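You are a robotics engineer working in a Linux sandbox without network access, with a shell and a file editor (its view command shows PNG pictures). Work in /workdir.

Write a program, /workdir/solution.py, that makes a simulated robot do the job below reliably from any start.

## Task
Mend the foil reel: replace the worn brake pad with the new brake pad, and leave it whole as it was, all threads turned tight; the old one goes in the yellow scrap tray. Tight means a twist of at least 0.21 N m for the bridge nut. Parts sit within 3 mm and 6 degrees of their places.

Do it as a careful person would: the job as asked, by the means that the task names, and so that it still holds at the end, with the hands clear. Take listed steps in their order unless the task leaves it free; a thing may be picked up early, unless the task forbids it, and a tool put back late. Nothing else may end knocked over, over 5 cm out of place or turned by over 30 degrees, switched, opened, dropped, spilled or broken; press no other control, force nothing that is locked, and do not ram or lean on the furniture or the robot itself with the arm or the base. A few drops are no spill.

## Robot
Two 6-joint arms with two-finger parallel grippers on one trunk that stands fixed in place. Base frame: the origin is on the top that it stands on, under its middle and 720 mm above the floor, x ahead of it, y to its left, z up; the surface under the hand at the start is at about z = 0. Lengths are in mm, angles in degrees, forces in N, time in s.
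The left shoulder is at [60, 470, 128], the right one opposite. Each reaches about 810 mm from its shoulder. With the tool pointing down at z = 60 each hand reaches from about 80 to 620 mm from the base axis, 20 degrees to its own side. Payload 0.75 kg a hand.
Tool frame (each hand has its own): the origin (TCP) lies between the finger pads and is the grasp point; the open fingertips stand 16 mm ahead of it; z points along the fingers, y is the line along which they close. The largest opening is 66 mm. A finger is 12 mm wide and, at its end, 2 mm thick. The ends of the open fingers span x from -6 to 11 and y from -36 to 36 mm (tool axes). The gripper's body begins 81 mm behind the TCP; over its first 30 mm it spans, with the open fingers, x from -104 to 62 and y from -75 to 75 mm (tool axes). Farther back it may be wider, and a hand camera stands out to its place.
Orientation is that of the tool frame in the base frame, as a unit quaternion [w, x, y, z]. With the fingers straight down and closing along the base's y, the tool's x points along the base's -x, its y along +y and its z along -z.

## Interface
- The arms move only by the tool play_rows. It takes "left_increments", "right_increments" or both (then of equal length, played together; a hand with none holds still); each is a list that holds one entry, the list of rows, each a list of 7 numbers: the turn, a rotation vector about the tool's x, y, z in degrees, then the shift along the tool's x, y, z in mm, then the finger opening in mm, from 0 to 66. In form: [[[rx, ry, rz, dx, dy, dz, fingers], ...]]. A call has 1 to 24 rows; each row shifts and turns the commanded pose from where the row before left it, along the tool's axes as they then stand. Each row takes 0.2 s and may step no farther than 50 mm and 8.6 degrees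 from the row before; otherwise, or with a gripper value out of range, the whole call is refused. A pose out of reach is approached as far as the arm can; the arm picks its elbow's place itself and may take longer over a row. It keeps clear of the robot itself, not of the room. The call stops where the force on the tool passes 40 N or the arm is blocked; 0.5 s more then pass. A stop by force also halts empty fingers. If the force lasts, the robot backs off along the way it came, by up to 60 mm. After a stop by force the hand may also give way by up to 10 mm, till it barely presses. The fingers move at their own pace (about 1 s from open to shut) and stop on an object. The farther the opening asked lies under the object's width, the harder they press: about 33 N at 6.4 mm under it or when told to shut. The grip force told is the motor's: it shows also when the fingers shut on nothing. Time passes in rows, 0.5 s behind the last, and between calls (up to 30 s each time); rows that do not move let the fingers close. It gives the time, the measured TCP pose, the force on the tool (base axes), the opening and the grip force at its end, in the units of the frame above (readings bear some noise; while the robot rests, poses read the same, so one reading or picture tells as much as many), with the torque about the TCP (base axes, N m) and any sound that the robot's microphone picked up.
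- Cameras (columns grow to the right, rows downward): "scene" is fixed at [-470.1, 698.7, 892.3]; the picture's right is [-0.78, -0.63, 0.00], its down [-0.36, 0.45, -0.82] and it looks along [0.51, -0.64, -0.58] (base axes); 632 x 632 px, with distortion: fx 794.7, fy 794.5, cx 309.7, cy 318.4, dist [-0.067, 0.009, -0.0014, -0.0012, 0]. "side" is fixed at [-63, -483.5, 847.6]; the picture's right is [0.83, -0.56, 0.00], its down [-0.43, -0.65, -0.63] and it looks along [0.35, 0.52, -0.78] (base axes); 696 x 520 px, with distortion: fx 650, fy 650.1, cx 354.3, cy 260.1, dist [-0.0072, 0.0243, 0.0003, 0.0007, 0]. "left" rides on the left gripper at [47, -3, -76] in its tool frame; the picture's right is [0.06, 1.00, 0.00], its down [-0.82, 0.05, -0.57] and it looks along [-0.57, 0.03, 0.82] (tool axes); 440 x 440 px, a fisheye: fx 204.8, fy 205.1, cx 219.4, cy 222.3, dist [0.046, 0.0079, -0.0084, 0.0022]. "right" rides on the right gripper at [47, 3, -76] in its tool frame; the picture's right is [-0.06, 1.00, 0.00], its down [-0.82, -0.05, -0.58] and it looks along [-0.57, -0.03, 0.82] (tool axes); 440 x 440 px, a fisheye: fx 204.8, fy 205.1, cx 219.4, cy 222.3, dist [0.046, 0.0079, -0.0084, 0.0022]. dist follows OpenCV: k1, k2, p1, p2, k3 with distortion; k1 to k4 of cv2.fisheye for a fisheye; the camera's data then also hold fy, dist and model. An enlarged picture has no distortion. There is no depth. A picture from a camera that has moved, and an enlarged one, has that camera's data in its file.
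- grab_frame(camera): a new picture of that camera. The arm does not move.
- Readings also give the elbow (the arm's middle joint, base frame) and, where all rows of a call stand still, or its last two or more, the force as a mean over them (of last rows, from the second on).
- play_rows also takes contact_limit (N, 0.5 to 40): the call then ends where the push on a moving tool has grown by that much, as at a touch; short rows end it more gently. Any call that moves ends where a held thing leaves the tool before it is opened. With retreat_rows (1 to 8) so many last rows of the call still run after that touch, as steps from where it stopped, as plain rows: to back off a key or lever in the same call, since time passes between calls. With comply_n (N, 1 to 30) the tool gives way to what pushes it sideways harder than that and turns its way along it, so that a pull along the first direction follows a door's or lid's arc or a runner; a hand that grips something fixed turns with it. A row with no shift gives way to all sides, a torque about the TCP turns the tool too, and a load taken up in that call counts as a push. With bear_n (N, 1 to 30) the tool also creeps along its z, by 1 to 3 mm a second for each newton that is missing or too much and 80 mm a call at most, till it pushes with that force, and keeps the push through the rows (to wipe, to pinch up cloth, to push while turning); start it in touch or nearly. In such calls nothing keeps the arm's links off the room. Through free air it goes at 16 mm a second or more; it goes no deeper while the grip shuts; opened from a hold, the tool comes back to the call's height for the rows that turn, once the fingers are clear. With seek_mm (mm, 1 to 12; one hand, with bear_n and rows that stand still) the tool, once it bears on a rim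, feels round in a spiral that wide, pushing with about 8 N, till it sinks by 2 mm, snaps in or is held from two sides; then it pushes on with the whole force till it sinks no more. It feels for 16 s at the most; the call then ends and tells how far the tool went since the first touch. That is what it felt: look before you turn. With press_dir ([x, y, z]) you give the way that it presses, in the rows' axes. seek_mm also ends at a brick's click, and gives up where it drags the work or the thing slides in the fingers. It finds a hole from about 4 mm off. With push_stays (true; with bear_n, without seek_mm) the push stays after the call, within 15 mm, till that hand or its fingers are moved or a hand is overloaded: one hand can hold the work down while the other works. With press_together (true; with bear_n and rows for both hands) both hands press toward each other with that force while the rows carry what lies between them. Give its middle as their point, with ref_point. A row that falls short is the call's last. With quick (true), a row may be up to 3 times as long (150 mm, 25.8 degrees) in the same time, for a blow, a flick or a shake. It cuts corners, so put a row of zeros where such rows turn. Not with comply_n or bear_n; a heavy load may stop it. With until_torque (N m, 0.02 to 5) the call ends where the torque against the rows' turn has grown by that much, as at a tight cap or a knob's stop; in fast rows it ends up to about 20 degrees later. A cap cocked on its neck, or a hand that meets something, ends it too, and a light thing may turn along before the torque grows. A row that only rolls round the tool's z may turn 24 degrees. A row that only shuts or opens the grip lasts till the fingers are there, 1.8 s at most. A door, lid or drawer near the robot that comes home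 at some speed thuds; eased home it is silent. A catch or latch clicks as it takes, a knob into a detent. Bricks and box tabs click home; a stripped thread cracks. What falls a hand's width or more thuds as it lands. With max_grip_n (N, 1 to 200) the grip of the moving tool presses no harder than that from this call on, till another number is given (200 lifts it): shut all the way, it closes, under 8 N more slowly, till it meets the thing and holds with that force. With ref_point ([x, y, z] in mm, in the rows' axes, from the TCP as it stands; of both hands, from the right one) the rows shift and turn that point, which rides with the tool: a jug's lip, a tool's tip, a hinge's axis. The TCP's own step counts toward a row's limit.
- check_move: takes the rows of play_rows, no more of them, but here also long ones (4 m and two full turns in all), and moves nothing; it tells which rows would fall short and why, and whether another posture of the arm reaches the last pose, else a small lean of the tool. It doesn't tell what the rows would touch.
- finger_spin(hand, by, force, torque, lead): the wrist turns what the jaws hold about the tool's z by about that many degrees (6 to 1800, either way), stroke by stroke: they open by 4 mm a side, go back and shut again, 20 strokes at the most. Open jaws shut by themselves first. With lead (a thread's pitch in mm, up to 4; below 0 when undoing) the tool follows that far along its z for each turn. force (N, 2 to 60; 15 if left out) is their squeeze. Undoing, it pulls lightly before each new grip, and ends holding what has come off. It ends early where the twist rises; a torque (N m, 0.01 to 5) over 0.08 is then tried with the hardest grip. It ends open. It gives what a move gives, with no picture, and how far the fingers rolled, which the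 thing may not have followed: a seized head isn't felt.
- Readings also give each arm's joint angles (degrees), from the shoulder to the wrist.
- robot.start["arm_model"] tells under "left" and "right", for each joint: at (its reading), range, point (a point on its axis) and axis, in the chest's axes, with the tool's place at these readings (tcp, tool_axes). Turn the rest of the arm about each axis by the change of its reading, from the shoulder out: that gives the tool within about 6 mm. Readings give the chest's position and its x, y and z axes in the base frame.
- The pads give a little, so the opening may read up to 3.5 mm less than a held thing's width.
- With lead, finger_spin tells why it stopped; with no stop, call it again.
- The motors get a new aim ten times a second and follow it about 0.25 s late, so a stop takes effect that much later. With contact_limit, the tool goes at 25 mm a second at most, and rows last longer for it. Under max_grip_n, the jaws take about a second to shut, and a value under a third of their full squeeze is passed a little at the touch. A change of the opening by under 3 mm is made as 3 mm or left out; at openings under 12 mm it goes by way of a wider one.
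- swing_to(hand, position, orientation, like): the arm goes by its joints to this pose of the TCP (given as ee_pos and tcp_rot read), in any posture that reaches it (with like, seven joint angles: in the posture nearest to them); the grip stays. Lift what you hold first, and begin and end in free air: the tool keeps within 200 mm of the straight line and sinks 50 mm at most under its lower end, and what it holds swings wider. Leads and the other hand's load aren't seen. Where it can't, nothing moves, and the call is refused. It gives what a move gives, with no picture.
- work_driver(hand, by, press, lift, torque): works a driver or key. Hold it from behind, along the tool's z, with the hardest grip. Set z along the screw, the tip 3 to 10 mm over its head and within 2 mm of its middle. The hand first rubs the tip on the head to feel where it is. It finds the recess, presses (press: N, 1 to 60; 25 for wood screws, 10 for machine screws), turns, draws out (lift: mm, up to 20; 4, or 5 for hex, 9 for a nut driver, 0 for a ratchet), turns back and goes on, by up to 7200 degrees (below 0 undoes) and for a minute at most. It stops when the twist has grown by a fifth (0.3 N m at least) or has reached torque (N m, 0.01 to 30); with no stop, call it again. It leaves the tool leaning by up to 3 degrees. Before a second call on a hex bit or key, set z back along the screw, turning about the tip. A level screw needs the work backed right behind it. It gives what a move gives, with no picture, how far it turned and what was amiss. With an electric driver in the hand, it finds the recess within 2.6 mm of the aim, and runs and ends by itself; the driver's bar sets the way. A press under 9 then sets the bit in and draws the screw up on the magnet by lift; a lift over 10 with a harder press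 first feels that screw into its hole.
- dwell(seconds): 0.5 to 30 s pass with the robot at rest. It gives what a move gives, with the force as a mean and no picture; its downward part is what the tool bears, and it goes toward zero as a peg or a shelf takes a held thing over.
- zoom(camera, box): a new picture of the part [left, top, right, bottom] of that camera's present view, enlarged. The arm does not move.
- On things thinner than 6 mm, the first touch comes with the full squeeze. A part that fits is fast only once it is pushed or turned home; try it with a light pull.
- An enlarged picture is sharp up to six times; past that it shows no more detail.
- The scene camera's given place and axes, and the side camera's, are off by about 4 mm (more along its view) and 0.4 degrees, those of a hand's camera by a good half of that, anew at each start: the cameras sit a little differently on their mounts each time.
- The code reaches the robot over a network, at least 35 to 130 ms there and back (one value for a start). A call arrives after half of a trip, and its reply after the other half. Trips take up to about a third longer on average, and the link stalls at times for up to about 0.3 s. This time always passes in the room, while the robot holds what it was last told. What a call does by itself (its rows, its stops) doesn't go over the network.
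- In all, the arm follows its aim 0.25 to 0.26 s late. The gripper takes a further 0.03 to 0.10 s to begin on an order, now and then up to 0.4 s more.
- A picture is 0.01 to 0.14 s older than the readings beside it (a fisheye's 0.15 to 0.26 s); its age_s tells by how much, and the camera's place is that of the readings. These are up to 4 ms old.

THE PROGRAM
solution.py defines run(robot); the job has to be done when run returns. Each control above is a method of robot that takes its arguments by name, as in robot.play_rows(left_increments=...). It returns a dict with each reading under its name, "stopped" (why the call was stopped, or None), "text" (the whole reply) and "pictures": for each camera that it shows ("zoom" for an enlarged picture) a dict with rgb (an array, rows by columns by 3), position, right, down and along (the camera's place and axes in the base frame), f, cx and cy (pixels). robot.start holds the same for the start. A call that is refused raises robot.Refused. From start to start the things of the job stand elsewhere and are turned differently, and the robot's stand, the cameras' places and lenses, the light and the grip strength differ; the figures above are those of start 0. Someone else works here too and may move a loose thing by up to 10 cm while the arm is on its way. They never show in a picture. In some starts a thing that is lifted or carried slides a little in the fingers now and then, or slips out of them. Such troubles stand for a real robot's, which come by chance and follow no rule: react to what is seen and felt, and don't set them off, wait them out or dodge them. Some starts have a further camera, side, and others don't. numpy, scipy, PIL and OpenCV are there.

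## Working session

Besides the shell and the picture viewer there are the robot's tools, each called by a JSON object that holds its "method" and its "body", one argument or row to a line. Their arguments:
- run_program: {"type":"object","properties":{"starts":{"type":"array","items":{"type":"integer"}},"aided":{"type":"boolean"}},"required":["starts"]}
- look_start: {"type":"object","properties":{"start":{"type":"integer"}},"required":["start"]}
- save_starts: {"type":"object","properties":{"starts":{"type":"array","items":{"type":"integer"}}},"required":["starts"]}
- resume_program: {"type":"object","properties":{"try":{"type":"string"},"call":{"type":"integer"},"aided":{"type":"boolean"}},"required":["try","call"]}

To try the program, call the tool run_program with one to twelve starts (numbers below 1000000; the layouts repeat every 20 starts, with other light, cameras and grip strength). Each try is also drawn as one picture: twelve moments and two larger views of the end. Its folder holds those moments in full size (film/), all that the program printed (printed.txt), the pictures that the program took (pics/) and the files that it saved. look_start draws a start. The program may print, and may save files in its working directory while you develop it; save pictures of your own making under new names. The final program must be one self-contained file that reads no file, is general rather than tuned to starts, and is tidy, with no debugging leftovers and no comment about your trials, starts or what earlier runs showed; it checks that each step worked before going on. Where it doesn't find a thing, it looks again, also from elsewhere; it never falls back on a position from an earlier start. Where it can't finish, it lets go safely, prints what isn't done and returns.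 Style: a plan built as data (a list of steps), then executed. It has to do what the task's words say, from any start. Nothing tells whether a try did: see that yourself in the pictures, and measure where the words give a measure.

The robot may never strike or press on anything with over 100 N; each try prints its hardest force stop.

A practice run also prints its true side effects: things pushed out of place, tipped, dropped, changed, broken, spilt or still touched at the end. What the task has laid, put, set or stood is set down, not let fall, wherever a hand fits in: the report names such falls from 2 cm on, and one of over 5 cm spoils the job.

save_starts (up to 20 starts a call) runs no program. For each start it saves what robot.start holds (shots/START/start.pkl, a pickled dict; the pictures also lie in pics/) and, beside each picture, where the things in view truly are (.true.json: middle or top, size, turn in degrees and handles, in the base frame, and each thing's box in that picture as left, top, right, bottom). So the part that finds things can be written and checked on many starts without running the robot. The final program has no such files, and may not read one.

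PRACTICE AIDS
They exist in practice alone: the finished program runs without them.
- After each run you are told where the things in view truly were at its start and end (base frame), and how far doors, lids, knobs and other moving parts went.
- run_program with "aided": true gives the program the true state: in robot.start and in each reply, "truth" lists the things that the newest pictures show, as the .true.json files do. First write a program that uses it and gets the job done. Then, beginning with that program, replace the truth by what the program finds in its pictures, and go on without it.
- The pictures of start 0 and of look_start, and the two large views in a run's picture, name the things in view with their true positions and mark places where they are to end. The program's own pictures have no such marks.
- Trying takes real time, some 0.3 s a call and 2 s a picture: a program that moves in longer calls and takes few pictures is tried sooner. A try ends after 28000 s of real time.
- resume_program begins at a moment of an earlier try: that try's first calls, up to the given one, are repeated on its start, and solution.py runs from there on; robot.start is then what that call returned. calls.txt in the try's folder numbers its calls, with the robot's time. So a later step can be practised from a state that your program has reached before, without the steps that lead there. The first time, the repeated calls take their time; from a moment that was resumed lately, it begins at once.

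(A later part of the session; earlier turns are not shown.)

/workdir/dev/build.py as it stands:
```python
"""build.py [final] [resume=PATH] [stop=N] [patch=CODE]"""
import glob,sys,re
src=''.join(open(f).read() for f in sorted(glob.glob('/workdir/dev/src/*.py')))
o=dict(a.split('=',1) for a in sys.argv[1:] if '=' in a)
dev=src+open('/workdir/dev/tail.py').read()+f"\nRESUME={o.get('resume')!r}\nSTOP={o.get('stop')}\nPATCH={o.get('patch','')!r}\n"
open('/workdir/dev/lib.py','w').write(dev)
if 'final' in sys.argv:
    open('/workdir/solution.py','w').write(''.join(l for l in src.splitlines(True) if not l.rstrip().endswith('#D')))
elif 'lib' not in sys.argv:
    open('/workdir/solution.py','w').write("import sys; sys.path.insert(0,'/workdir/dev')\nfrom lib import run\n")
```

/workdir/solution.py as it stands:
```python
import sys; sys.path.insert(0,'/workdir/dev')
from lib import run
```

```bash
cd /workdir/dev; cat src/f_job.py | sed -n 1,300p
```

```text
# ---------------------------------------------------------------- the work

BAR_PULL = 2.5  # N: the bar's weight and its drag on the studs
DRAW = (4, 8, 12, 16, 20, 38)  # the heights at which the bar is looked at on its way off the studs
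TIGHT, TIGHT_ENOUGH = .35, .26  # N m: what is aimed at, and what will do if the fingers slip before


class Stroke:
    """A hand that turns a nut on its stud through an arc of stances. Angles count anticlockwise from the first."""

    def __init__(self, nut, stances):
        self.nut, self.first, self.arm, self.arc = nut, stances[0], stances[0].arm, 10 * (len(stances) - 1)
        self.hold, self.plumb = inv(self.first.tool) @ self.first.place, tilt_of(self.first.tool) > 179

    def tool(self, angle, rise=0):
        return upright(spun(self.first.place, angle), self.nut.pose[2, 3] + rise) @ inv(self.hold)

    @property
    def angle(self):
        rough = self.arm.sign * (self.arm.q[5] - self.first.hover[5])
        return rough + wrapped(yaw_of(inv(self.first.place) @ self.arm.pose @ self.hold) - rough)

    def swing(self, by, rise=0, press=0, pace=24, **options):
        if self.plumb:
            return self.arm.roll(by, rise, pace, **options)
        shares = np.linspace(0, 1, int(abs(by) / 6.5) + 2)[1:]
        goals = [self.tool(self.angle + share * by, share * rise - press) for share in shares]
        return self.arm.move(*goals, free=self.arm.grip > self.nut.width, **options)

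    def grip_at(self, angle, run_up=0):
        """Take the nut anew; gives the joints' friction as felt in a run-up with open fingers."""
        self.arm.set_grip(self.nut.open)
        self.swing(angle - run_up - self.angle)
        self.arm.settle(self.tool(self.angle), 1.2, 3)
        if run_up:
            self.swing(run_up)
        friction = self.arm.torque_about(self.nut.pose[:3, 3])
        self.arm.clamp(self.nut)
        return friction

    def turn(self, by, press=0, **options):
        """Turn the gripped nut and follow it along its thread; tells whether nothing held it up."""
        def height_after(angle):
            return np.clip(self.nut.pose[2, 3] + angle * THREAD_PITCH / 360, NUT_HOME, NUT_LOOSE)
        start = self.angle
        if press:
            self.arm.move(raised(self.arm.pose, -press), free=False)
        whole = self.swing(by, height_after(by) - self.nut.pose[2, 3], press, **options)
        self.nut.seat[2, 3] = self.nut.pose[2, 3] = height_after(self.angle - start)
        log('turn', by, whole, self.angle - start, self.nut.pose[2, 3], gap(self.arm.pose, self.tool(self.angle)), self.arm.opening, self.arm.torque_about(self.nut.pose[:3, 3]), self.arm.reply[self.arm.side + '_force'], truly(self.nut))  #D
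        return whole

    def comes_off(self):
        """Pull lightly at the nut; it is loose if it follows."""
        start = self.arm.pose
        self.arm.move(raised(start, 10), step=3, free=False)
        log('pull', 10, self.arm.pose[2, 3] - start[2, 3])  #D
        if self.arm.pose[2, 3] > start[2, 3] + 3.2:
            return True
        self.arm.move(start, step=3, free=False)
        return False

    def undo(self):
        for _ in range(4500 // self.arc):
            self.grip_at(0)
            self.turn(self.arc)
            if self.nut.pose[2, 3] >= NUT_LOOSE and self.comes_off():
                return
        raise Trouble(f'the {self.nut.name} does not come off')

    def comes_tight(self):
        """Go on in small steps with a fresh grip, till the twist is up or the fingers begin to slip."""
        friction, twists = self.grip_at(min(self.arc - 12, self.arc / 2 + 25), -10), []
        while len(twists) < 12:
            self.turn(-4)
            twists.append(self.arm.torque_about(self.nut.pose[:3, 3]) - friction)
            if twists[-1] > TIGHT or TIGHT_ENOUGH < max(twists[:-2], default=0) == max(twists):
                print(f'the {self.nut.name} is tight at {max(twists):.2f} N m')
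                return True
        return False

    def do_up(self):
        for _ in range(4500 // self.arc):
            self.grip_at(self.arc)
            height = self.nut.pose[2, 3]
            press = 2.5 if height > NUT_LOOSE - 2.5 else 0
            pace = 7 if height < NUT_HOME + .5 + self.arc * THREAD_PITCH / 360 else 24
            if not self.turn(-self.arc, press, pace=pace, until_torque=.12) and self.comes_tight():
                return
        self.nut.seat[2, 3] = NUT_LOOSE
        raise Trouble(f'the {self.nut.name} does not catch its thread')


class Job:
    """Each step goes by what is known of the things, so that it can be taken up again after a trouble."""

    def __init__(self, robot):
        self.robot, self.arms = robot, [Arm(robot, side) for side in ('left', 'right')]
        self.bench = Bench(self.arms)
        self.cameras = {name: None for name in robot.start['pictures'] if name not in MOUNTS}
        self.stance = None  # the one under which a hand is at work

    # -- getting about

    def go(self, arm, q):
        for mover, goal in [(other, other.home) for other in self.arms if other is not arm and other.away] + [(arm, q)]:
            mover.run_joints(self.bench.way(mover, goal))

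    def hover(self, stance):
        self.stance = None
        self.bench.tried = stance.tool
        self.go(stance.arm, stance.hover)
        self.stance = stance

    def rise(self):
        """Straight up from the work."""
        arm, top = self.stance.arm, self.stance.tool[2, 3] + self.stance.lift
        if arm.pose[2, 3] < top:
            arm.move(raised(arm.pose, top - arm.pose[2, 3]), step=8, free=arm.load is None)

    def look_from(self, arm, p, yaw):
        """A view from above the point p, or from as near to it as the hand gets."""
        obstacles, hand = self.bench.obstacles(arm), hand_bulk(arm.grip, arm.load)
        for point in np.linspace(p, arm.pose_at(arm.home)[:3, 3], 16):
            q = arm.joints_for(downward(point, yaw), None, 1)
            if q is not None and obstacles.room_at(arm, hand, q) > 8:
                self.stance = None
                with contextlib.suppress(NoWay):
                    self.go(arm, q)
                    break
        return arm.look()

    # -- finding

    def fixed_views(self):
        views = [View(self.robot.grab_frame(camera=name)['pictures'][name]) for name in self.cameras]
        for view, pose in zip(views, self.cameras.values()):
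            if pose is not None:
                view.pose, view.doubt = pose, PLACED_CAMERA
        return views

    def spotted(self, thing, views, low, high, mistakes=()):
        """How well a thing fits these views between two corners, and its pose. A dropped one may be toppled."""
        views, spots = [self.bench.blind(view, thing) for view in views], self.bench.spots(thing, low, high, mistakes)
        best = search(views, thing, spots)
        log('search', thing.name, len(views), best[0], None if best[1] is None else untwist(best[1]), truly(thing))  #D
        for form in thing.forms if thing.dropped and best[0] < .68 else ():
            quality, pose = search(views, form, spots)
            log('  toppled', quality, None if pose is None else thing.middle(pose), None if pose is None else pose[:3, 2] * 10)  #D
            best = max(best, (quality - .06, pose), key=first)
        keep(thing, views)  #D
        return best

    def close_look(self, point, height, yaw=0):
        arm = self.arms[int(point[1] < 0)]
        height = max(height, OVER_REEL + 20) if self.bench.reel.distance(point) < 25 else height
        return arm, self.look_from(arm, apply(frame((*point, height), (0, 0, yaw)), (20, 0, 0)), yaw)

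    def borne_out(self, thing, xy, within=25):
        """Whether a look from close by shows a thing near xy; in doubt, look from other sides."""
        for yaw in (0, -50, 50):
            _, view = self.close_look(xy, 105 + thing.half.max(), yaw)
            quality, pose = self.spotted(thing, [view], xy - within, xy + within)
            if quality > thing.sure:
                self.bench.found(thing, pose)
            if not .7 * thing.sure < quality <= thing.sure:
                break
        return quality > thing.sure

    def on_its_tip(self, arm, part, certainty):
        """Look for a part along its spindle or stud, and note whether it is on its seat or caught above it.
        A nut that is upside down slides over its thread, down to the bar."""
        seat, view = self.bench.seat(part), self.bench.blind(self.sight_reel(arm), part)
        loose_nut = isinstance(part, Nut) and part.seat[2, 3] >= NUT_LOOSE
        heights = [*np.arange(0, part.mouth - seat[2, 3] + 3, 7), *([NUT_HOME - NUT_LOOSE] if loose_nut else [])]
        fits = [Fit(view, part.shape, raised(seat, z), spread(.8, .8, 3, 2, 2, .3)) for z in heights]
        fit = max(fits, key=lambda fit: fit.support * (fit.count > 25) + .1 * (fit is fits[0]))
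        note(view, fit, 'tip', part.name, gap(fit.pose, seat), truly(part))  #D
        sunk = fit.pose[2, 3] < seat[2, 3] - (3 if loose_nut else 4)
        if fit.support < certainty or (sunk and not loose_nut):
            part.where, part.dropped = None, True
        elif sunk:
            print(f'the {part.name} is upside down')
            part.pose, part.where = part.overturned(upright(seat, NUT_HOME)), 'astray'
        elif np.linalg.norm(gap(fit.pose, seat)[:3]) > 6.5:
            part.pose, part.where = fit.pose, 'astray'
        else:
            part.pose, part.where = seat, 'reel'
        return part.where is not None

    def check_seat(self, arm, part):
        self.on_its_tip(arm, part, .45)
        if part.where != 'reel':
            raise Trouble(f'the {part.name} is not on its seat')

    def locate(self, thing, views):
        """Find a thing in these views, or else in new ones from one lookout after another."""
        bench, mistakes, hand_views = self.bench, [], []
        fields = [((0, -460), (760 if thing is bench.leaflet else 600, 460))]
        if thing.pose is not None:
            fields.insert(0, (thing.pose[:2, 3] - 130, thing.pose[:2, 3] + 130))
        if thing.dropped and bench.reel.distance(thing.pose[:2, 3]) < 10:
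            arm, _ = self.close_look(bench.seat(thing)[:2, 3], 190)
            if self.on_its_tip(arm, thing, .55):
                return
        if thing.dropped and self.borne_out(thing, thing.middle(thing.pose), 50):
            return
        for lookout in [None, *itertools.product(LOOKOUTS, self.arms)]:
            if lookout:
                (x, y, yaw), arm = lookout
                hand_views.append(self.look_from(arm, (x, arm.sign * y, 230), arm.sign * yaw))
                views = hand_views[-3:] + self.fixed_views()
            for field in fields:
                quality, pose = self.spotted(thing, views, *field, mistakes)
                if thing in (bench.reel, bench.leaflet):
                    if quality > .47:
                        return bench.found(thing, pose)
                elif quality > .3:
                    if self.borne_out(thing, thing.middle(pose)):
                        return
                    mistakes.append(thing.middle(pose))
        raise Impasse(f'the {thing.name} is nowhere to be seen')

    def survey(self):
        bench, reel = self.bench, self.bench.reel
        for arm in self.arms:
            arm.find_mount()
            if arm.away:
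                arm.run_joints(arm.swing([arm.q, arm.drawn_up(arm.q, 8), arm.drawn_up(arm.home, 20), arm.home]))
                arm.find_mount()
        views = self.fixed_views()
        self.locate(reel, views)
        for name, view in zip(self.cameras, views):
            fit = Fit(view, reel.shape, reel.pose, view.doubt_at(reel.pose), WIDE)
            if fit.support > .5:
                self.cameras[name] = reel.pose @ inv(fit.pose) @ view.pose
        for part in bench.parts.values():
            if part.name != 'new pad':
                part.pose, part.where = bench.seat(part), 'reel'
        views = []
        for arm in self.arms:
            for x, y, z, yaw in REEL_LOOKOUTS:
                view = self.look_from(arm, reel.pose[:3, 3] + [x, arm.sign * y, z], arm.sign * yaw)
                if not arm.learn(view, reel.shape, reel.pose):
                    raise Trouble(f'the {arm.side} hand does not see the reel')
                views.append(view)
        self.rest()
        views += self.fixed_views()
        for thing in (bench.leaflet, bench.tray, bench.parts['new pad']):
            self.locate(thing, views)

    def sight_reel(self, arm):
        """Learn from the reel where the hand is, and see how its load sits."""
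        view, reel = arm.look(), self.bench.reel
        if not arm.learn(self.bench.blind(view, reel, arm), self.bench.stand, reel.pose):
            raise Trouble(f'the {arm.side} hand does not see the reel')
        if arm.load:
            arm.see_load(view)
        return view

    def sight(self, arm, thing):
        """See from close by where a loose thing lies; gives how far that is from where it was thought to be."""
        view, guess = self.bench.blind(arm.look(), thing, arm), thing.pose
        floor = self.bench.floor(thing, thing.middle(guess)[None])[0]
        if thing.where != 'astray':
            guess = upright(guess, floor)
        elif thing.toppled and guess[2, 3] < 60:
            guess = raised(guess, floor + thing.lying(tilt_of(guess))[2, 3] - guess[2, 3])
        A = np.kron(np.eye(2), guess[:3, :3].T)
        doubt = A @ spread(8, 8, 2.5, 1, 1, 6 if len(thing.yaws) > 1 or thing.toppled else .1) @ A.T
        shifts = [(0, 0, 0), *(ring(0, 0, 8, 0, 6) if thing.toppled else ())]
        fit = max((Fit(view, thing.looks(), shifted(guess, shift), doubt, WIDE) for shift in shifts),
                  key=lambda fit: fit.support * min(1, fit.count / 20))
        note(view, fit, 'sight', thing.name, gap(fit.pose, thing.pose), untwist(fit.pose), truly(thing))  #D
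        if fit.support < (.55 if thing.toppled else .4):
            thing.where, thing.dropped = None, thing.where == 'astray'
            raise Trouble(f'the {thing.name} is not where it was')
        moved_by, thing.pose = np.linalg.norm(gap(fit.pose, thing.pose)[:3]), fit.pose
        return moved_by

    # -- taking and putting

    def take(self, part, where):
        bench = self.bench
        stance = bench.fetching(part, where)
        if not stance and part.toppled and part.reversible:
            part.pose = part.overturned(part.pose)
            stance = bench.fetching(part, where)
        if not stance:
            raise Impasse(f'there is no way to bring the {part.name} to the {where}')
        arm, hold = stance.arm, inv(stance.tool) @ part.pose
        log('take', part.name, arm.side, stance.cost, stance.spin, yaw_of(stance.tool), 180 - tilt_of(stance.tool), stance.hover)  #D
        arm.set_grip(part.open)
        self.hover(stance)
        for height in (stance.lift, part.width / 2 + 15 if part.toppled else part.height - part.grip + 10):
            if height < stance.lift:
                arm.move(raised(part.pose, height) @ inv(hold))
            if part.where == 'reel':
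```

```bash
cd /workdir/dev; cat src/f_job.py | sed -n 300,570p
```

```text
            if part.where == 'reel':
                self.sight_reel(arm)
            elif self.sight(arm, part) > 15:
                return self.rise()
        arm.settle(raised(part.pose, height) @ inv(hold), 1, 3)
        arm.move(part.pose @ inv(hold), step=5)
        arm.settle(part.pose @ inv(hold), .9, 3)
        log('at', gap(arm.pose, part.pose @ inv(hold)))  #D
        if part.where != 'reel':
            part.where, part.dropped = None, True  # if the fingers miss it, it is to be looked for anew
        arm.clamp(part)
        self.lift_off(arm, part, inv(stance.tool) @ stance.place)

    def lift_off(self, arm, part, hold):
        on_studs = isinstance(part, Bar) and part.where == 'reel'
        arm.load, part.where, part.hold, part.dropped = part, 'hand', hold, False
        if on_studs:
            self.draw_off(arm, part)
        self.rise()
        arm.see_load(arm.look())

    def draw_off(self, arm, bar):
        """Lead the bar up its studs bit by bit. If it binds and tips in the fingers, put it back."""
        start, trail = arm.pose, arm.trail
        arm.brace(BAR_PULL)
        for height in DRAW:
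            arm.move(raised(start, height), step=3, free=False)
            arm.see_load(arm.look())
            low, high = np.sort(apply(arm.pose @ bar.hold, mirrored([(0, STUD_Y, 0)]))[:, 2])
            log('draw', height, low, high, gap(arm.pose, start), gap(arm.pose @ bar.hold, bar.pose), arm.reply[arm.side + '_force'], truly(bar))  #D
            if low < min(high - 7, STUD_TOP + 2):
                arm.trail = trail
                arm.move(start, step=3, free=False)
                self.let_go(arm, bar, 'reel', bar.pose)
                raise Trouble('the bridge bar binds on its studs')
            lag = start[2, 3] + height - arm.pose[2, 3]
            arm.brace(np.clip(.5 * (lag + .5), -.5, 1.5))

    def let_go(self, arm, part, where, pose):
        arm.load, was_toppled = None, part.toppled
        part.pose, part.where = pose, where
        arm.set_grip(part.open)
        self.rise()
        if was_toppled:
            part.where, part.dropped = None, True  # it may tip either way, and is to be looked for anew
        elif where == 'reel':
            self.check_seat(arm, part)
        else:
            self.sight(arm, part)

    def sinks(self, arm, part, place, within):
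        """Lower the held part to place; tells whether it came that near to it."""
        for push in (3, 8):
            arm.move(raised(place, -push) @ inv(part.hold), step=4, free=False)
            log('sink', place[2, 3], push, gap(arm.pose @ part.hold, place), arm.reply[arm.side + '_force'])  #D
            if (arm.pose @ part.hold)[2, 3] < place[2, 3] + within:
                return True
        return False

    def enters(self, arm, part, mouth):
        """Lower the held part onto the tip at mouth, stirring it if it catches; tells whether it went on."""
        aim = mouth
        for depth, stir in ((6.5, 0), (6.5, 3), (10, 4.5)):
            low = raised(aim, -depth) @ inv(part.hold)
            arm.move(*[shifted(low, shift) for shift in ring(0, 0, stir, 0, 8) if stir], low, step=2, free=False)
            x, y, z = gap(arm.pose @ part.hold, mouth)[:3]
            log('enter', depth, stir, gap(arm.pose @ part.hold, mouth), arm.reply[arm.side + '_force'], truly(part))  #D
            if z < -3.3:
                if not isinstance(part, Bar):
                    return True
                self.sight_reel(arm)
                return abs(gap(arm.pose @ part.hold, mouth)[3]) < 2.5  # an end that is caught tips it in the fingers
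            if z > -1.2:
                aim = shifted(aim, (-x, -y, 0))  # a leaning hand skids as it presses
        return False

    def slide_on(self, arm, part, place):
        """Find the tip that the part goes onto, and lead the part down to its seat."""
        mouth, seat = raised(place, part.mouth - place[2, 3]), place[2, 3]
        self.sight_reel(arm)
        for nudge in NUDGES:
            arm.move(shifted(mouth, (*nudge, 5)) @ inv(part.hold), step=8)
            self.sight_reel(arm)
            arm.settle(shifted(mouth, (*nudge, 4)) @ inv(part.hold), .45, 14)
            log('mouth', nudge, gap(arm.pose @ part.hold, mouth), truly(part))  #D
            if self.enters(arm, part, shifted(mouth, (*nudge, 0))):
                break
        else:
            raise Trouble(f'the {part.name} does not go on')
        for z in [*np.arange(part.mouth - 22, seat + 8, -20), seat]:
            if not self.sinks(arm, part, raised(place, z - seat), 2.8 if isinstance(part, Nut) else 3.5):
                raise Trouble(f'the {part.name} sticks')

    def put(self, part, where):
        bench, arm = self.bench, next(arm for arm in self.arms if arm.load is part)
        where, stance = bench.setting(arm, part, where)
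        place = stance.tool @ part.hold
        log('put', part.name, where, arm.side, stance.cost, stance.spin, untwist(stance.place), yaw_of(stance.tool), stance.hover)  #D
        self.hover(stance)
        if where == 'reel':
            self.slide_on(arm, part, place)
        else:
            if where == 'tray' and self.sight(arm, bench.tray) > 6:
                return
            arm.see_load(arm.look())
            arm.move(raised(place, 18) @ inv(part.hold))
            arm.settle(raised(place, 18) @ inv(part.hold), 1.2, 2)
            if not self.sinks(arm, part, place, 5):
                raise Trouble(f'something is under the {part.name}')
            arm.ease()
        self.let_go(arm, part, where, stance.place)

    def at_nut(self, nut, end):
        """Bring a hand round a nut on its stud, at the first or the last stance of its stroke."""
        stances = self.bench.sweep(nut)
        stroke, arm = Stroke(nut, stances), stances[0].arm
        log('sweep', nut.name, arm.side, stroke.arc, 180 - tilt_of(stances[0].tool), stances[0].hover, stances[-1].hover)  #D
        arm.set_grip(nut.open)
        self.hover(stances[end])
        self.check_seat(arm, nut)
        arm.move(stroke.tool(stroke.angle, 16))
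        arm.settle(stroke.tool(stroke.angle, 16), 1, 3)
        arm.move(stroke.tool(stroke.angle), step=5)
        return stroke

    # -- steps

    def bring(self, name, where):
        part = self.bench.parts[name]
        for _ in range(12):
            for thing in (part, self.bench.tray):
                if thing.where is None:
                    self.locate(thing, self.fixed_views() + [arm.look() for arm in self.arms])
            if part.where == where:
                return
            goal = 'table' if part.toppled else where
            if part.where == 'hand':
                self.put(part, goal)
            elif part.where == 'reel' and isinstance(part, Nut):
                stroke = self.at_nut(part, 0)
                stroke.undo()
                self.lift_off(stroke.arm, part, stroke.hold)
            else:
                self.take(part, goal)
        raise Trouble(f'the {name} does not get there')

    def take_off(self, name):
        """If a small part falls where it can't be seen or reached, it may lie there till the reel is bare."""
        try:
            self.bring(name, 'table')
        except Impasse as impasse:
            if not self.bench.parts[name].dropped:
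                raise
            print(f'{impasse}; it has to wait')

    def tighten(self, name):
        self.bring(name, 'reel')
        nut = self.bench.parts[name]
        stroke = self.at_nut(nut, -1)
        stroke.do_up()
        stroke.arm.set_grip(nut.open)
        self.rise()
        self.check_seat(stroke.arm, nut)
        if nut.pose[2, 3] > NUT_HOME + 3:
            self.bring(name, 'table')
            raise Trouble(f'the {name} jammed before it was down on the bar')

    def rest(self):
        self.stance = None
        for arm in self.arms:
            if arm.away:
                arm.run_joints(self.bench.way(arm, arm.home))

    # -- troubles

    def recover(self):
        """Note what has left a hand, and get the hand at work clear."""
        for arm in self.arms:
            if arm.load:
                arm.read(self.robot.dwell(seconds=1))
            if arm.load and not arm.holds(arm.load):
                arm.load.pose, arm.load.dropped = upright(arm.pose @ arm.load.hold, 0), True
                arm.load.where = arm.load = self.bench.tried = None
        if self.bench.tried is not None:
            self.bench.failed.append(self.bench.tried)
        if self.stance:
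            arm = self.stance.arm
            if not arm.load:
                arm.set_grip(min(FULL_OPEN, max(self.stance.opening, arm.grip)))
            self.rise()
        self.stance = self.bench.tried = None

    def unload(self):
        """Lower what a hand still holds till it touches something, and let go."""
        for arm in self.arms:
            if arm.load:
                with contextlib.suppress(Trouble):
                    height = (arm.pose @ arm.load.hold)[2, 3]
                    arm.move(raised(arm.pose, -height), step=4, free=False, contact_limit=20)
                arm.load.where = arm.load = self.stance = None
                arm.set_grip(FULL_OPEN)
                arm.move(raised(arm.pose, 50), step=8)

    def give_up(self):
        """Set down what a hand still holds, on a free spot if it can, and get both hands clear."""
        steps = [('bring', arm.load.name, 'table') for arm in self.arms if arm.load]
        for step in steps + [('unload',), ('rest',)]:
            carry_out(self, step, 3)


NUDGES = [(0, 0), (0, 0), (0, 0), (1.2, 0), (-1.2, 0), (0, 1.2), (0, -1.2)]
REEL_LOOKOUTS = [(10, 130, 205, 0), (10, 90, 185, -40), (10, 80, 170, 20)]  # from the reel, toward the hand's side
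LOOKOUTS = [(230, 200, -60), (330, 260, 0), (200, 250, 90), (300, 120, 150), (380, 330, -100)]

PLAN = [
    ('survey',),
    ('take_off', 'left nut'),
    ('take_off', 'right nut'),
    ('bring', 'bridge bar', 'table'),
    ('take_off', 'spring'),
    ('bring', 'flange', 'table'),
    ('bring', 'foil roll', 'table'),
    ('bring', 'hub', 'table'),
    ('bring', 'worn pad', 'tray'),
    ('bring', 'left nut', 'table'),
    ('bring', 'right nut', 'table'),
    ('bring', 'spring', 'table'),
    ('bring', 'new pad', 'reel'),
    ('bring', 'hub', 'reel'),
    ('bring', 'foil roll', 'reel'),
    ('bring', 'flange', 'reel'),
    ('bring', 'spring', 'reel'),
    ('bring', 'bridge bar', 'reel'),
    ('bring', 'left nut', 'reel'),
    ('tighten', 'left nut'),
    ('bring', 'right nut', 'reel'),
    ('tighten', 'right nut'),
    ('rest',),
]


def carry_out(job, step, patience=8):
    """Try a step till it works; tells whether it did. An impasse uses up more patience than other troubles."""
    job.bench.failed.clear()
    troubles = 0
    while troubles < patience:
        try:
            if troubles:
                job.recover()
            getattr(job, step[0])(*step[1:])
            return True
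        except (Trouble, job.robot.Refused) as trouble:
            print(f'{" ".join(step)}: {trouble}')
            troubles += 4 if isinstance(trouble, Impasse) else 1
    return False


def run(robot):
    job = Job(robot)
    for i, step in enumerate(PLAN):
        if not carry_out(job, step):
            job.give_up()
            print('Not done:', '; '.join(' '.join(step) for step in PLAN[i:]))
            return
    print('The reel is mended.')
```

```bash
cd /workdir/dev; cat src/c_models.py; sed -n 150,200p src/a_geo.py; cat off.py; cat o12.py
```

```text
# ---------------------------------------------------------------- the hand and the things

MOUNTS = {'left': twist([46.891, -2.791, -75.288, -28.084, -26.437, 83.679]),
          'right': twist([46.853, 2.216, -75.648, -26.884, -28.538, 90.251])}
FULL_OPEN = 66


def finger_edges(opening):
    shape = Shape()
    A, B, inner, outer = np.array([[8.6, .13, 16.55], [-1.4, -.08, 15.95], [-24.6, 6.5, -48.4], [15.1, 19.1, -19.4]])
    for side in (-1, 1):
        def on(p):
            return p * [1, side, 1] + [0, side * opening / 2, 0]
        shape.line(on(.85 * A + .15 * B), on(.85 * B + .15 * A), (0, side, 0), 'dark', 1)
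        shape.line(on(.97 * B + .03 * inner), on(inner), (0, side, 0), 'dark', 2)
        shape.line(on(.97 * A + .03 * outer + [0, .5, 0]), on(.8 * outer + .2 * A), (-1, 0, 0), 'dark', 2)
    return shape


BLADE = np.array([[8.6, 0, 16.5], [-1.4, 0, 16], [8.6, 1.5, 16.5], [-1.4, 1.5, 16], [-28, 7.5, -56], [-28, 27.5, -56],
                  [19, 6, -38], [19, 27.5, -38], [19, 7.5, -70], [19, 27.5, -70], [-20, 8, -70], [-20, 27.5, -70]])
KNUCKLE = np.array([[x, y, z] for y in (7, 27.5) for x, z in ((18, -36), (26, -42), (28, -50), (24, -57), (10, -50))])


FINGER = np.vstack([BLADE, KNUCKLE])
HAND_BODY = (corners((-14, -75, -83), (12, 75, -74)),                                                 # rail
             mirrored([(x, y, z) for x, y in ((-31, 20), (-21, 75), (20, 75), (37, 20)) for z in (-83.5, -104)]),
             np.vstack([apply(MOUNTS['left'], corners((-8, -8, -17), (8, 8, 0))) * [1, 0, 1] + [0, y, 0]
                        for y in (-11, 11)]),                                                          # camera
             mirrored([(x, 23, z) for x, z in ((-30, -106), (-104, -98), (-116, -122), (-78, -143), (-30, -138))]),
             np.vstack([ring(0, 0, 40, z, 8) for z in (-104, -150, -190, -228)]))                      # wrist
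FINGERTIP = 16
PADS = frame((0, 0, FINGERTIP - 3))  # where a held part pivots


def headroom(tool):
    """The height of the lowest point of the hand's body."""
    return apply(tool, np.vstack(HAND_BODY))[:, 2].min()


def tipped(hold, angle):
    """The hold on a part that has turned between the pads."""
    return PADS @ frame(turn=(0, angle, 0)) @ inv(PADS) @ hold


def fingers(opening, *pieces):
    return [P * [1, side, 1] + [0, side * opening / 2, 0] for side in (-1, 1) for P in pieces]


@functools.lru_cache(None)
def finger_solids(opening):
    return [hull(P) for P in fingers(opening, BLADE, KNUCKLE)] + [box((-25, -75, -100), (22, 75, -71))]


@functools.lru_cache(None)
def hand_shape(opening):
    shape, pieces = Shape(), fingers(opening, FINGER) + list(HAND_BODY)
    shape.balls, shape.solids = [as_balls(P) for P in pieces], [hull(P) for P in pieces]
    return shape


# The reel's frame stands on the table under the spindle, with y along the bridge.
STUD_Y, STUD_TOP, SPINDLE_TOP, NUT_HOME, NUT_LOOSE, THREAD_PITCH = 80, 135.5, 121, 122, 129.5, 1.25


def stand_shape():
    """What stays of the reel when all loose parts are off: plate, label, bolts, rollers, posts, spindle."""
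    shape = Shape().rectangle(-50.3, 50.3, 108.5, 7.5, 'blue').rectangle(-46.3, -32.7, 26.4, 8, 'light', 2.5, 1)
    for side in (-1, 1):
        for x in (-39.3, 39.3):
            shape.rim(5.4, 10, 'unblue', at=(x, side * 97.4))
        roller, post = (37.9, side * 66.1), (0, side * STUD_Y)
        shape.drum(6.8, 30, 83.6, 'light', roller).rim(6.8, 83.6, 'light', at=roller).drum(3, 83.6, 88, at=roller)
        shape.drum(7, 10, 112, 'any', post).drum(4, 112, STUD_TOP, at=post)
    return shape.block(50.3, 108.5, -1, 7.5).drum(23, 7, 18).drum(5, 18, 108).drum(3.7, 104, SPINDLE_TOP)


def whole_reel():
    shape = stand_shape()
    for side in (-1, 1):
        at = (0, side * STUD_Y)
        shape.drum(13.5, 122, 135, at=at).rim(13.5, 135, 'dark', at=at).rim(13.5, 122, 'dark', at=at)
    shape.rectangle(-15, 15, 95, 122, 'any', 4).rim(5.7, 122, 'light', True).block(15, 95, 112, 122)
    return shape.drum(27, 32, 82).drum(29, 27, 32).drum(29, 82, 86).rim(29.4, 85.2, 'red')


def leaflet_shape():
    shape, foot, top, half = Shape(), np.array([-96.5, 0, 2]), np.array([46, 0, 264]), np.array([0, 210, 0])
    shape.line(foot - half, foot + half, unit(top - foot), 'light', 8)
    for side in (-1, 1):
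        shape.line(foot + side * half, top + side * half, (0, -side, 0), 'light', 8)
    shape.line(top - half, top + half, unit(foot - top), 'light', 12)
    shape.balls.append(as_balls(np.vstack(shape.marks)[:, :3]))
    shape.solids.append(hull(mirrored([foot + half, top + half, (-96.5, 210, -1), (96.5, 210, -1)])))
    return shape


def tray_shape():
    shape = Shape().rectangle(-50, 50, 60, 28, 'yellow', 4, 9)
    shape.balls.append(as_balls(np.vstack(Shape().rectangle(-48, 48, 58, 26, 'any', 5).marks)[:, :3], 2))
    return shape


class Thing:
    """Something on the table. A search for it goes by its outline, in steps of the given length and over
    the given yaws, and counts so many views as witnesses. Its footprint is a rectangle (half) grown by radius."""

    def __init__(self, name, shape, outline, step, yaws=(0,), half=(0, 0), radius=0, margin=4, witnesses=2):
        self.name, self.shape, self.outline, self.step, self.yaws = name, shape, outline, step, np.array(yaws, float)
        self.half, self.radius, self.margin, self.witnesses = np.array(half), radius, margin, witnesses
        self.pose = self.where = None  # where is 'reel', 'table', 'tray' or 'hand', or None while it is not known
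        self.height, self.loose, self.dropped = 0, radius > 0, False
        self.sure = .38 if name == 'spring' else .55  # the fit that settles it; nothing else is green
        self.lie, self.forms = np.eye(4), []  # its pose over the floor; the things that it may look like when toppled

    @property
    def toppled(self):
        return self.pose is not None and tilt_of(self.pose) > 60

    def middle(self, pose):
        return apply(pose, (0, 0, self.height / 2))[:2]

    def looks(self):
        return self.forms[0].shape if self.toppled else self.shape

    def distance(self, xy):
        local = (xy - self.pose[:2, 3]) @ self.pose[:2, :2]
        return np.linalg.norm(np.maximum(np.abs(local) - self.half, 0), axis=-1) - self.radius


def fixtures():
    reel = Thing('reel', whole_reel(), Shape().rectangle(-50, 50, 108, 7.5, 'blue'), 12, range(-90, 90, 10), (50, 108),
                 witnesses=1)
    leaflet = Thing('leaflet', leaflet_shape(), leaflet_shape(), 18, range(-64, 65, 8), (96, 210), margin=10)
    return reel, leaflet, Thing('scrap tray', tray_shape(), tray_shape(), 10, range(-90, 90, 15), (50, 60))


def cant_cost(cant):
    return abs(cant) + cant ** 2 / 2


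class Lean(collections.namedtuple('Lean', 'pitch yaw cant offset skew', defaults=(0, 0, 0, 0))):
    """How a hand stands to the part that it holds. offset is its distance from the middle, toward the wrist;
    skew is how far it is from closing square across a toppled part."""

    def effort(self):
        return abs(self.pitch) / 3 + cant_cost(self.cant) + (self.offset / 15) ** 2 + 3 * abs(self.skew) ** .5


class Part(Thing):
    """A loose part of the reel, with its origin under its middle. seat is its place in the reel's frame, mouth the
    height of the tip that it slides onto, width what the fingers span, grip their tips' height over its bottom."""

    spins, resting_yaws, cants = sorted(range(-180, 180, 10), key=abs), (0,), (0,)
    leans = [Lean(0)] + [Lean(way * pitch) for pitch in (8, 14, 17, 21, 26, 32, 38, 45, 52) for way in (1, -1)]

    def __init__(self, name, shape, outline, radius, height, seat, width, grip, mouth=SPINDLE_TOP, spare=16):
        super().__init__(name, shape, outline, max(3, radius / 5), radius=radius)
        self.height, self.seat, self.grip, self.mouth, self.spare = height, frame(seat), grip, mouth, spare
        self.widths = [width]
        self.hold = None  # its pose in the frame of the tool that holds it
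        self.silhouette = self.waist = self.tilts = None

    def may_topple(self, silhouette, waist, rest, tilts):
        """It can also come to rest at the tilt rest, and is then gripped at the height waist on its axis.
        On its way back upright it may be let go at any of tilts."""
        self.silhouette, self.waist, self.tilts = silhouette, waist, tilts
        self.widths += [2 * r for _, r, z0, z1, _ in silhouette.walls if z0 < waist < z1]
        turn = 1 if rest == 180 else 180 if self.reversible else 360
        self.forms = [Thing(self.name, silhouette, silhouette, self.step, range(0, turn, 20), radius=self.radius)]
        self.forms[0].lie = self.lying(rest)
        return self

    @property
    def reversible(self):
        """Whether it looks the same either way up."""
        return self.waist == self.height / 2

    @property
    def width(self):
        return self.widths[int(self.toppled)]

    @property
    def least_width(self):
        return min(self.width, self.height) if self.toppled and self.reversible else self.width

    @property
    def open(self):
        return min(FULL_OPEN, self.width + self.spare)

    def lying(self, tilt):
        """Its pose when it touches the floor at that tilt, with its middle over the origin."""
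        T = frame(turn=(0, tilt, 0)) @ frame((0, 0, -self.height / 2))
        return raised(T, -min(apply(T, (r, 0, z))[2] for _, r, *ends, _ in self.silhouette.walls for z in ends))

    def overturned(self, pose):
        return pose @ frame((0, 0, self.height), (0, 180, 0))

    def hold_for(self, lean):
        if self.toppled:
            lie = self.lying(tilt_of(self.pose))
            tool = downward(apply(lie, (0, 0, self.waist)), lean.yaw + lean.skew) @ frame(turn=(0, lean.pitch, 0))
            depth = 6 - 4 * (tool[:3, 2] @ lie[:3, 2]) ** 2
            return inv(tool @ frame((-3, 0, depth - FINGERTIP))) @ lie
        lowest = 5 * abs(np.sin(np.radians(lean.pitch))) + self.width / 2 * abs(np.sin(np.radians(lean.cant)))
        tips = rot((0, 0, lean.yaw)) @ [lean.offset, 0, self.grip + lowest]
        tool = downward(tips, lean.yaw) @ frame(turn=(lean.cant, 0, 0)) @ frame(turn=(0, lean.pitch, 0))
        return inv(tool @ frame((0 if isinstance(self, Nut) else -1.5, 0, -FINGERTIP)))

    def leans_at(self, start):
        """Over a toppled part the hand leans toward its top. A small one can be pinched by its ends."""
        if not self.toppled:
            return self.leans
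        skews = (0,) if tilt_of(start) > 150 else (0, 20, -20) + (70, -70, 90, -90) * (self.height < 20)
        leans = [Lean(way * pitch, 90 - 90 * way, skew=skew)
                 for pitch in (0, 14, 26, 33, 40, 45, 50, 55) for way in (1, -1) for skew in skews]
        return sorted(leans, key=Lean.effort)

    def landing(self, hold):
        """The hold to reckon with for setting it down: however it hangs, the hand must stay above the table."""
        holds = (tipped(hold, angle) for angle in sorted(range(-90, 91), key=abs))
        hold = next((hold for hold in holds if headroom(inv(hold)) > 18), hold)
        tips = apply(inv(hold), np.vstack(fingers(self.open, FINGER)))[:, 2].min()
        return hold @ frame((0, 0, min(0, tips)))


class Bar(Part):
    """Its holes have play enough for it to go on and off canted about its length, where no hand gets it level."""

    spins, resting_yaws, cants = (0,), range(-180, 180, 30), (0, 2, -2, 4, -4, 5.5, -5.5)

    def __init__(self):
        outline = Shape().rectangle(-15, 15, 95, 10, 'any', 4)
        shape = Shape().rectangle(-15, 15, 95, 10, 'any', 4).block(15, 95, 0, 10).rim(5.7, 10, 'any', True)
        for side in (-1, 1):
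            shape.rim(4.6, 10, 'any', True, (0, side * STUD_Y))
        super().__init__('bridge bar', shape, outline, radius=15, height=10,
                         seat=(0, 0, 112), width=30, grip=1.5, mouth=STUD_TOP, spare=20)
        self.half, self.step, self.yaws = np.array([0, 80]), 7, np.arange(-90., 90, 6)

    def leans_at(self, start):
        """Off its studs it comes best when it is held near its middle; there the hand may stand more canted."""
        pitches, cants, offsets = (0, 12, -12, 24, -24, 36, 42), self.cants + (7, -7, 8.5, -8.5, 10, -10), (0, 15)
        if start[2, 3] < 50:
            pitches, cants, offsets = pitches + (48,), (0,), (0, 25, 38, 50)
        leans = itertools.product(pitches, (90, -90), cants, offsets)
        return sorted((Lean(*lean) for lean in leans if lean[0] > 30 or not lean[3]), key=Lean.effort)


class Nut(Part):
    """Its seat rises and sinks with the turns that it is given."""

    def __init__(self, name, side):
        shape = Shape().drum(13.25, 0, 12.7).rim(13.35, 12.7, 'any').rim(13.35, 0, 'dark').rim(4.4, 12.7, 'any', True)
        super().__init__(name, shape, Shape().rim(14, 6, 'dark'), radius=14, height=13,
                         seat=(0, side * STUD_Y, NUT_HOME), width=28, grip=5, mouth=STUD_TOP, spare=14)
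        self.may_topple(Silhouette(4.4, (13.5, 0, 13, 'dark')), 6.5, 90, (0, 25, 45, 90, 100))


def pad(name, tone):
    shape = Shape().drum(25, 0, 9).rim(25, 9, 'any').rim(25, 0, tone).rim(5.75, 9, 'any', True)
    return Part(name, shape, Shape().rim(25, 5, tone), radius=25, height=9, seat=(0, 0, 18), width=50, grip=2, spare=9)


def all_parts():
    hub = Shape().drum(29, 0, 5).drum(12, 5, 52).rim(29.1, 5, 'any').rim(12, 51.5, 'any').rim(5.6, 53, 'light', True)
    roll = Shape().drum(27, 0, 50).rim(27, 50, 'any').rim(27, 0, 'warm').rim(12.55, 50, 'light', True)
    flange = Shape().drum(29, 0, 4).drum(14, 4, 14).rim(29.1, 4, 'red').rim(13.9, 14, 'any').rim(5.6, 14, 'red', True)
    spring = Shape().drum(9.4, 0, 15).rim(9.4, 15, 'green').rim(9.4, 0, 'green').rim(5.5, 15, 'green', True)
    parts = [
        pad('worn pad', 'any'), pad('new pad', 'warm'), Bar(), Nut('left nut', 1), Nut('right nut', -1),
        Part('hub', hub, Shape().rim(29, 5, 'any'), radius=29, height=53, seat=(0, 0, 27), width=24, grip=30)
        .may_topple(Silhouette(5.6, (29, 0, 5, 'any'), (12, 5, 52, 'any')), 40, 110, (0, 20, 35)),
        Part('foil roll', roll, Shape().rim(27, 50, 'warm'), radius=27, height=50, seat=(0, 0, 32), width=54, grip=30,
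             mouth=80).may_topple(Silhouette(12.55, (27, 0, 50, 'warm')), 25, 90, (0, 12, 24)),
        Part('flange', flange, Shape().rim(29, 4, 'red'), radius=29, height=14, seat=(0, 0, 82), width=28, grip=6.5)
        .may_topple(Silhouette(5.6, (29, 0, 4, 'red'), (14, 4, 14, 'any')), 2, 180, (66, 72, 76)),
        Part('spring', spring, Shape().rim(9.5, 9, 'green'), radius=9.5, height=15, seat=(0, 0, 96), width=19, grip=4)
        .may_topple(Silhouette(5.5, (9.1, 0, 15, 'green')), 7.5, 90, (0, 15, 30)),
    ]
    return {part.name: part for part in parts}


def moved(solids, T):
    M = inv(T)
    return [E @ M for E in solids]


def hidden(eye, P, solids, shrink=.5):
    """Which of the points P lie behind a solid, seen from eye."""
    out = np.zeros(len(P), bool)
    for E in solids:
        a, b = E[:, :3] @ eye + E[:, 3] + shrink, (P - eye) @ E[:, :3].T
        t = -a / np.where(np.abs(b) < 1e-9, 1e-9, b)
        out |= np.where(b < 0, t, 0).max(1) < np.minimum(np.where(b >= 0, t, 1).min(1), 1)
    return out


def stacked(solids):
    """The solids' planes in one array, filled up with repeats."""
    return np.array([np.resize(E, (max(map(len, solids)), 4)) for E in solids], np.float32)


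def clearance(balls, planes):
    """Least distance of the balls (x, y, z, radius) from the stacked solids; below zero inside."""
    flat = planes.reshape(-1, 4)
    d = (flat[:, :3] @ balls[:, :3].T.astype(np.float32) + flat[:, 3:]).reshape(*planes.shape[:2], -1)
    return (d.max(1).min(0) - balls[:, 3]).min()


def as_balls(P, radius=0.):
    return np.c_[P, np.full(len(P), radius)]


def placed(balls, T):
    return np.c_[apply(T, balls[:, :3]), balls[:, 3]]


def mirrored(P):
    return np.vstack([P, np.array(P) * [1, -1, 1]]).astype(float)


def corners(low, high):
    return np.array(list(itertools.product(*zip(low, high))), float)
from o3 import *
import lib,os
class U(pickle.Unpickler):
    def persistent_load(s,i): return None
    def find_class(s,m,n):
        return getattr(lib,n) if hasattr(lib,n) and m not in ('builtins',) and not m.startswith(('numpy','scipy','collections','functools')) else super().find_class(m,n)
def jobat(run,ck):
    return U(open(f'/workdir/runs/{run}/ck_{ck:02d}.pkl','rb')).load()[1][1]
def handview(job,run,n,opening):
    arm=job.arms['right' in n]; view=View(pic(run,n))
    told=view.pose@inv(MOUNTS[arm.side]); q=arm.joints_for(told,None,-3)
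    arm.take_place(told,q if q is not None else arm.q)
    view.pose=arm.pose@arm.mount
    view.blinds=view.own_blinds=moved(finger_solids(opening),inv(arm.mount))
    A=arm.sensitivity(view.pose); view.doubt=A@arm.doubt@A.T
    return view
from off import *
DEV['echo']=1; ims=[]
for run,ck,name,ns,xy,op in (('045_start333',2,'right nut','178_right 181_right 184_right 186_right',(170,-70),19),('045_start336',4,'spring','233_left 236_left 238_left',(151,105),12),('045_start329',4,'spring','243_left',(217,47),12)):
    job=jobat(run,ck); sp=job.bench.parts[name]; sp.where=None; sp.dropped=True; sp.pose=frame((*xy,0))
    for n in ns.split():
        v=handview(job,run,n,op); xy=np.array(xy)
        q,p=job.spotted(sp,[v],xy-25,xy+25)
        sp.pose=p
        g=Fit(v,sp.looks(),p,spread(1,1,.3,.1,.1,1),FINE); log('   support',g.support,g.likeness,g.count,sp.looks().size())
        im=H.draw(v,[g],5); u=(v.pixels(p[None,:3,3])[0]*5).astype(int); ims.append(im[max(0,u[1]-200):u[1]+200,max(0,u[0]-200):u[0]+200])
H.montage(ims,4,'/workdir/pics/m.png')
```

```bash
cd /workdir/dev; python build.py lib; cat ../runs/046_start406/checkpoints.txt | tail -5; grep -n "no free way\|^way\|take spring\|search spring\|not where" ../runs/046_start406/log.txt | tail -40; cat o3.py | head -40
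```

```text
12 call 291
13 call 342
14 call 376
15 call 407
16 call 434
96:#168 take spring left 12.55 0 0.06 0.00 [69.5 29.5 58.8 1.3 91.9 69.7]
256:#434 take spring left 5.88 0 0.00 0.41 [48.4 -19.0 137.5 0.9 61.5 48.9]
260:#439 PRINT bring spring reel: the spring is not where it was
261:#444 search spring 4 0.70 [133.2 292.6 0.0 0.0 0.0 -0.2] 
262:#446 search spring 1 0.70 [133.1 290.9 0.0 0.0 0.0 -0.0] 
263:#446 take spring left 5.95 -10 -10.01 0.00 [70.0 -26.6 143.5 1.1 63.5 60.3]
264:#446 PRINT bring spring reel: the left arm has no free way
265:#446 take spring left 5.94 -30 -30.01 0.00 [70.1 -26.5 143.4 1.1 63.5 40.4]
266:#446 PRINT bring spring reel: the left arm has no free way
267:#446 take spring left 5.93 -50 -50.01 0.00 [70.3 -26.4 143.3 1.1 63.5 20.6]
268:#446 PRINT bring spring reel: the left arm has no free way
269:#446 take spring left 5.99 60 59.99 0.00 [70.1 -27.0 143.7 1.1 63.6 130.4]
270:#446 PRINT bring spring reel: the left arm has no free way
271:#446 take spring left 5.93 -70 -70.01 0.00 [70.5 -26.4 143.3 1.1 63.5 0.8]
272:#446 PRINT bring spring reel: the left arm has no free way
273:#446 take spring left 5.93 -90 -90.01 0.00 [70.6 -26.4 143.4 1.0 63.5 -19.0]
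274:#446 PRINT bring spring reel: the left arm has no free way
275:#446 take spring left 5.94 -110 -110.01 0.00 [70.8 -26.5 143.4 1.0 63.5 -38.9]
276:#446 PRINT bring spring reel: the left arm has no free way
from o2 import *
import collections
def loadfit(f):
    a,d,png,pose=pickle.load(open(f,'rb'))
    rgb=cv2.imdecode(png,1)
    v=View(dict(rgb=rgb,f=1,cx=0,cy=0,right=[1,0,0],down=[0,1,0],along=[0,0,1],position=[0,0,0]))
    d=dict(d); d.pop('rgb'); v.__dict__.update(d); return a,v,pose
SIL={'nut':(Silhouette(4.4,(13.5,0,13,'dark')),13,(0,90),3),'spring':(Silhouette(5.5,(9.4,0,15,'green')),15,(0,90),3),
 'foil roll':(Silhouette(12.55,(27,0,50,'warm')),50,(0,90),5),'hub':(Silhouette(5.6,(29,0,5,'any'),(12,5,52,'any')),53,(0,110,180),5),
 'flange':(Silhouette(5.6,(29,0,4,'red'),(14,4,14,'any')),14,(0,180),5)}
if __name__=='__main__':
  parts=all_parts(); rng=np.random.default_rng(0); res=collections.defaultdict(list)
  files=sorted(glob.glob('/workdir/runs/041_*/fits/*_sight.pkl'))
  for f in files[int(sys.argv[1])::int(sys.argv[2])]:
    a,v,pose=loadfit(f); name=a[1]; key='nut' if 'nut' in name else name
    if key not in SIL: continue
    hgt=v.pose[2,3]-pose[2,3]
    if hgt<130: continue
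    sil,h,tilts,step=SIL[key]
    def sp(c): xy=np.stack(np.meshgrid(np.arange(-24,25,step),np.arange(-24,25,step)),-1).reshape(-1,2)+c; return np.c_[xy,0*xy[:,0]]
    forms=[parts[name]]+[form(sil,h,t,step) for t in tilts]
    if key=='hub': forms[2].yaws=np.arange(0,360.,15)
    q=[search([v],F,sp(pose[:2,3]))[0] for F in forms]
    off=pose[:2,3]+rot((0,0,rng.uniform(0,360)))[:2,0]*(50+2*parts[name].radius)
    e=[search([v],F,sp(off))[0] for F in forms]
    res[key].append(q+e)
  for k,r in res.items():
    print(k); r=np.array(r); print(r)
```

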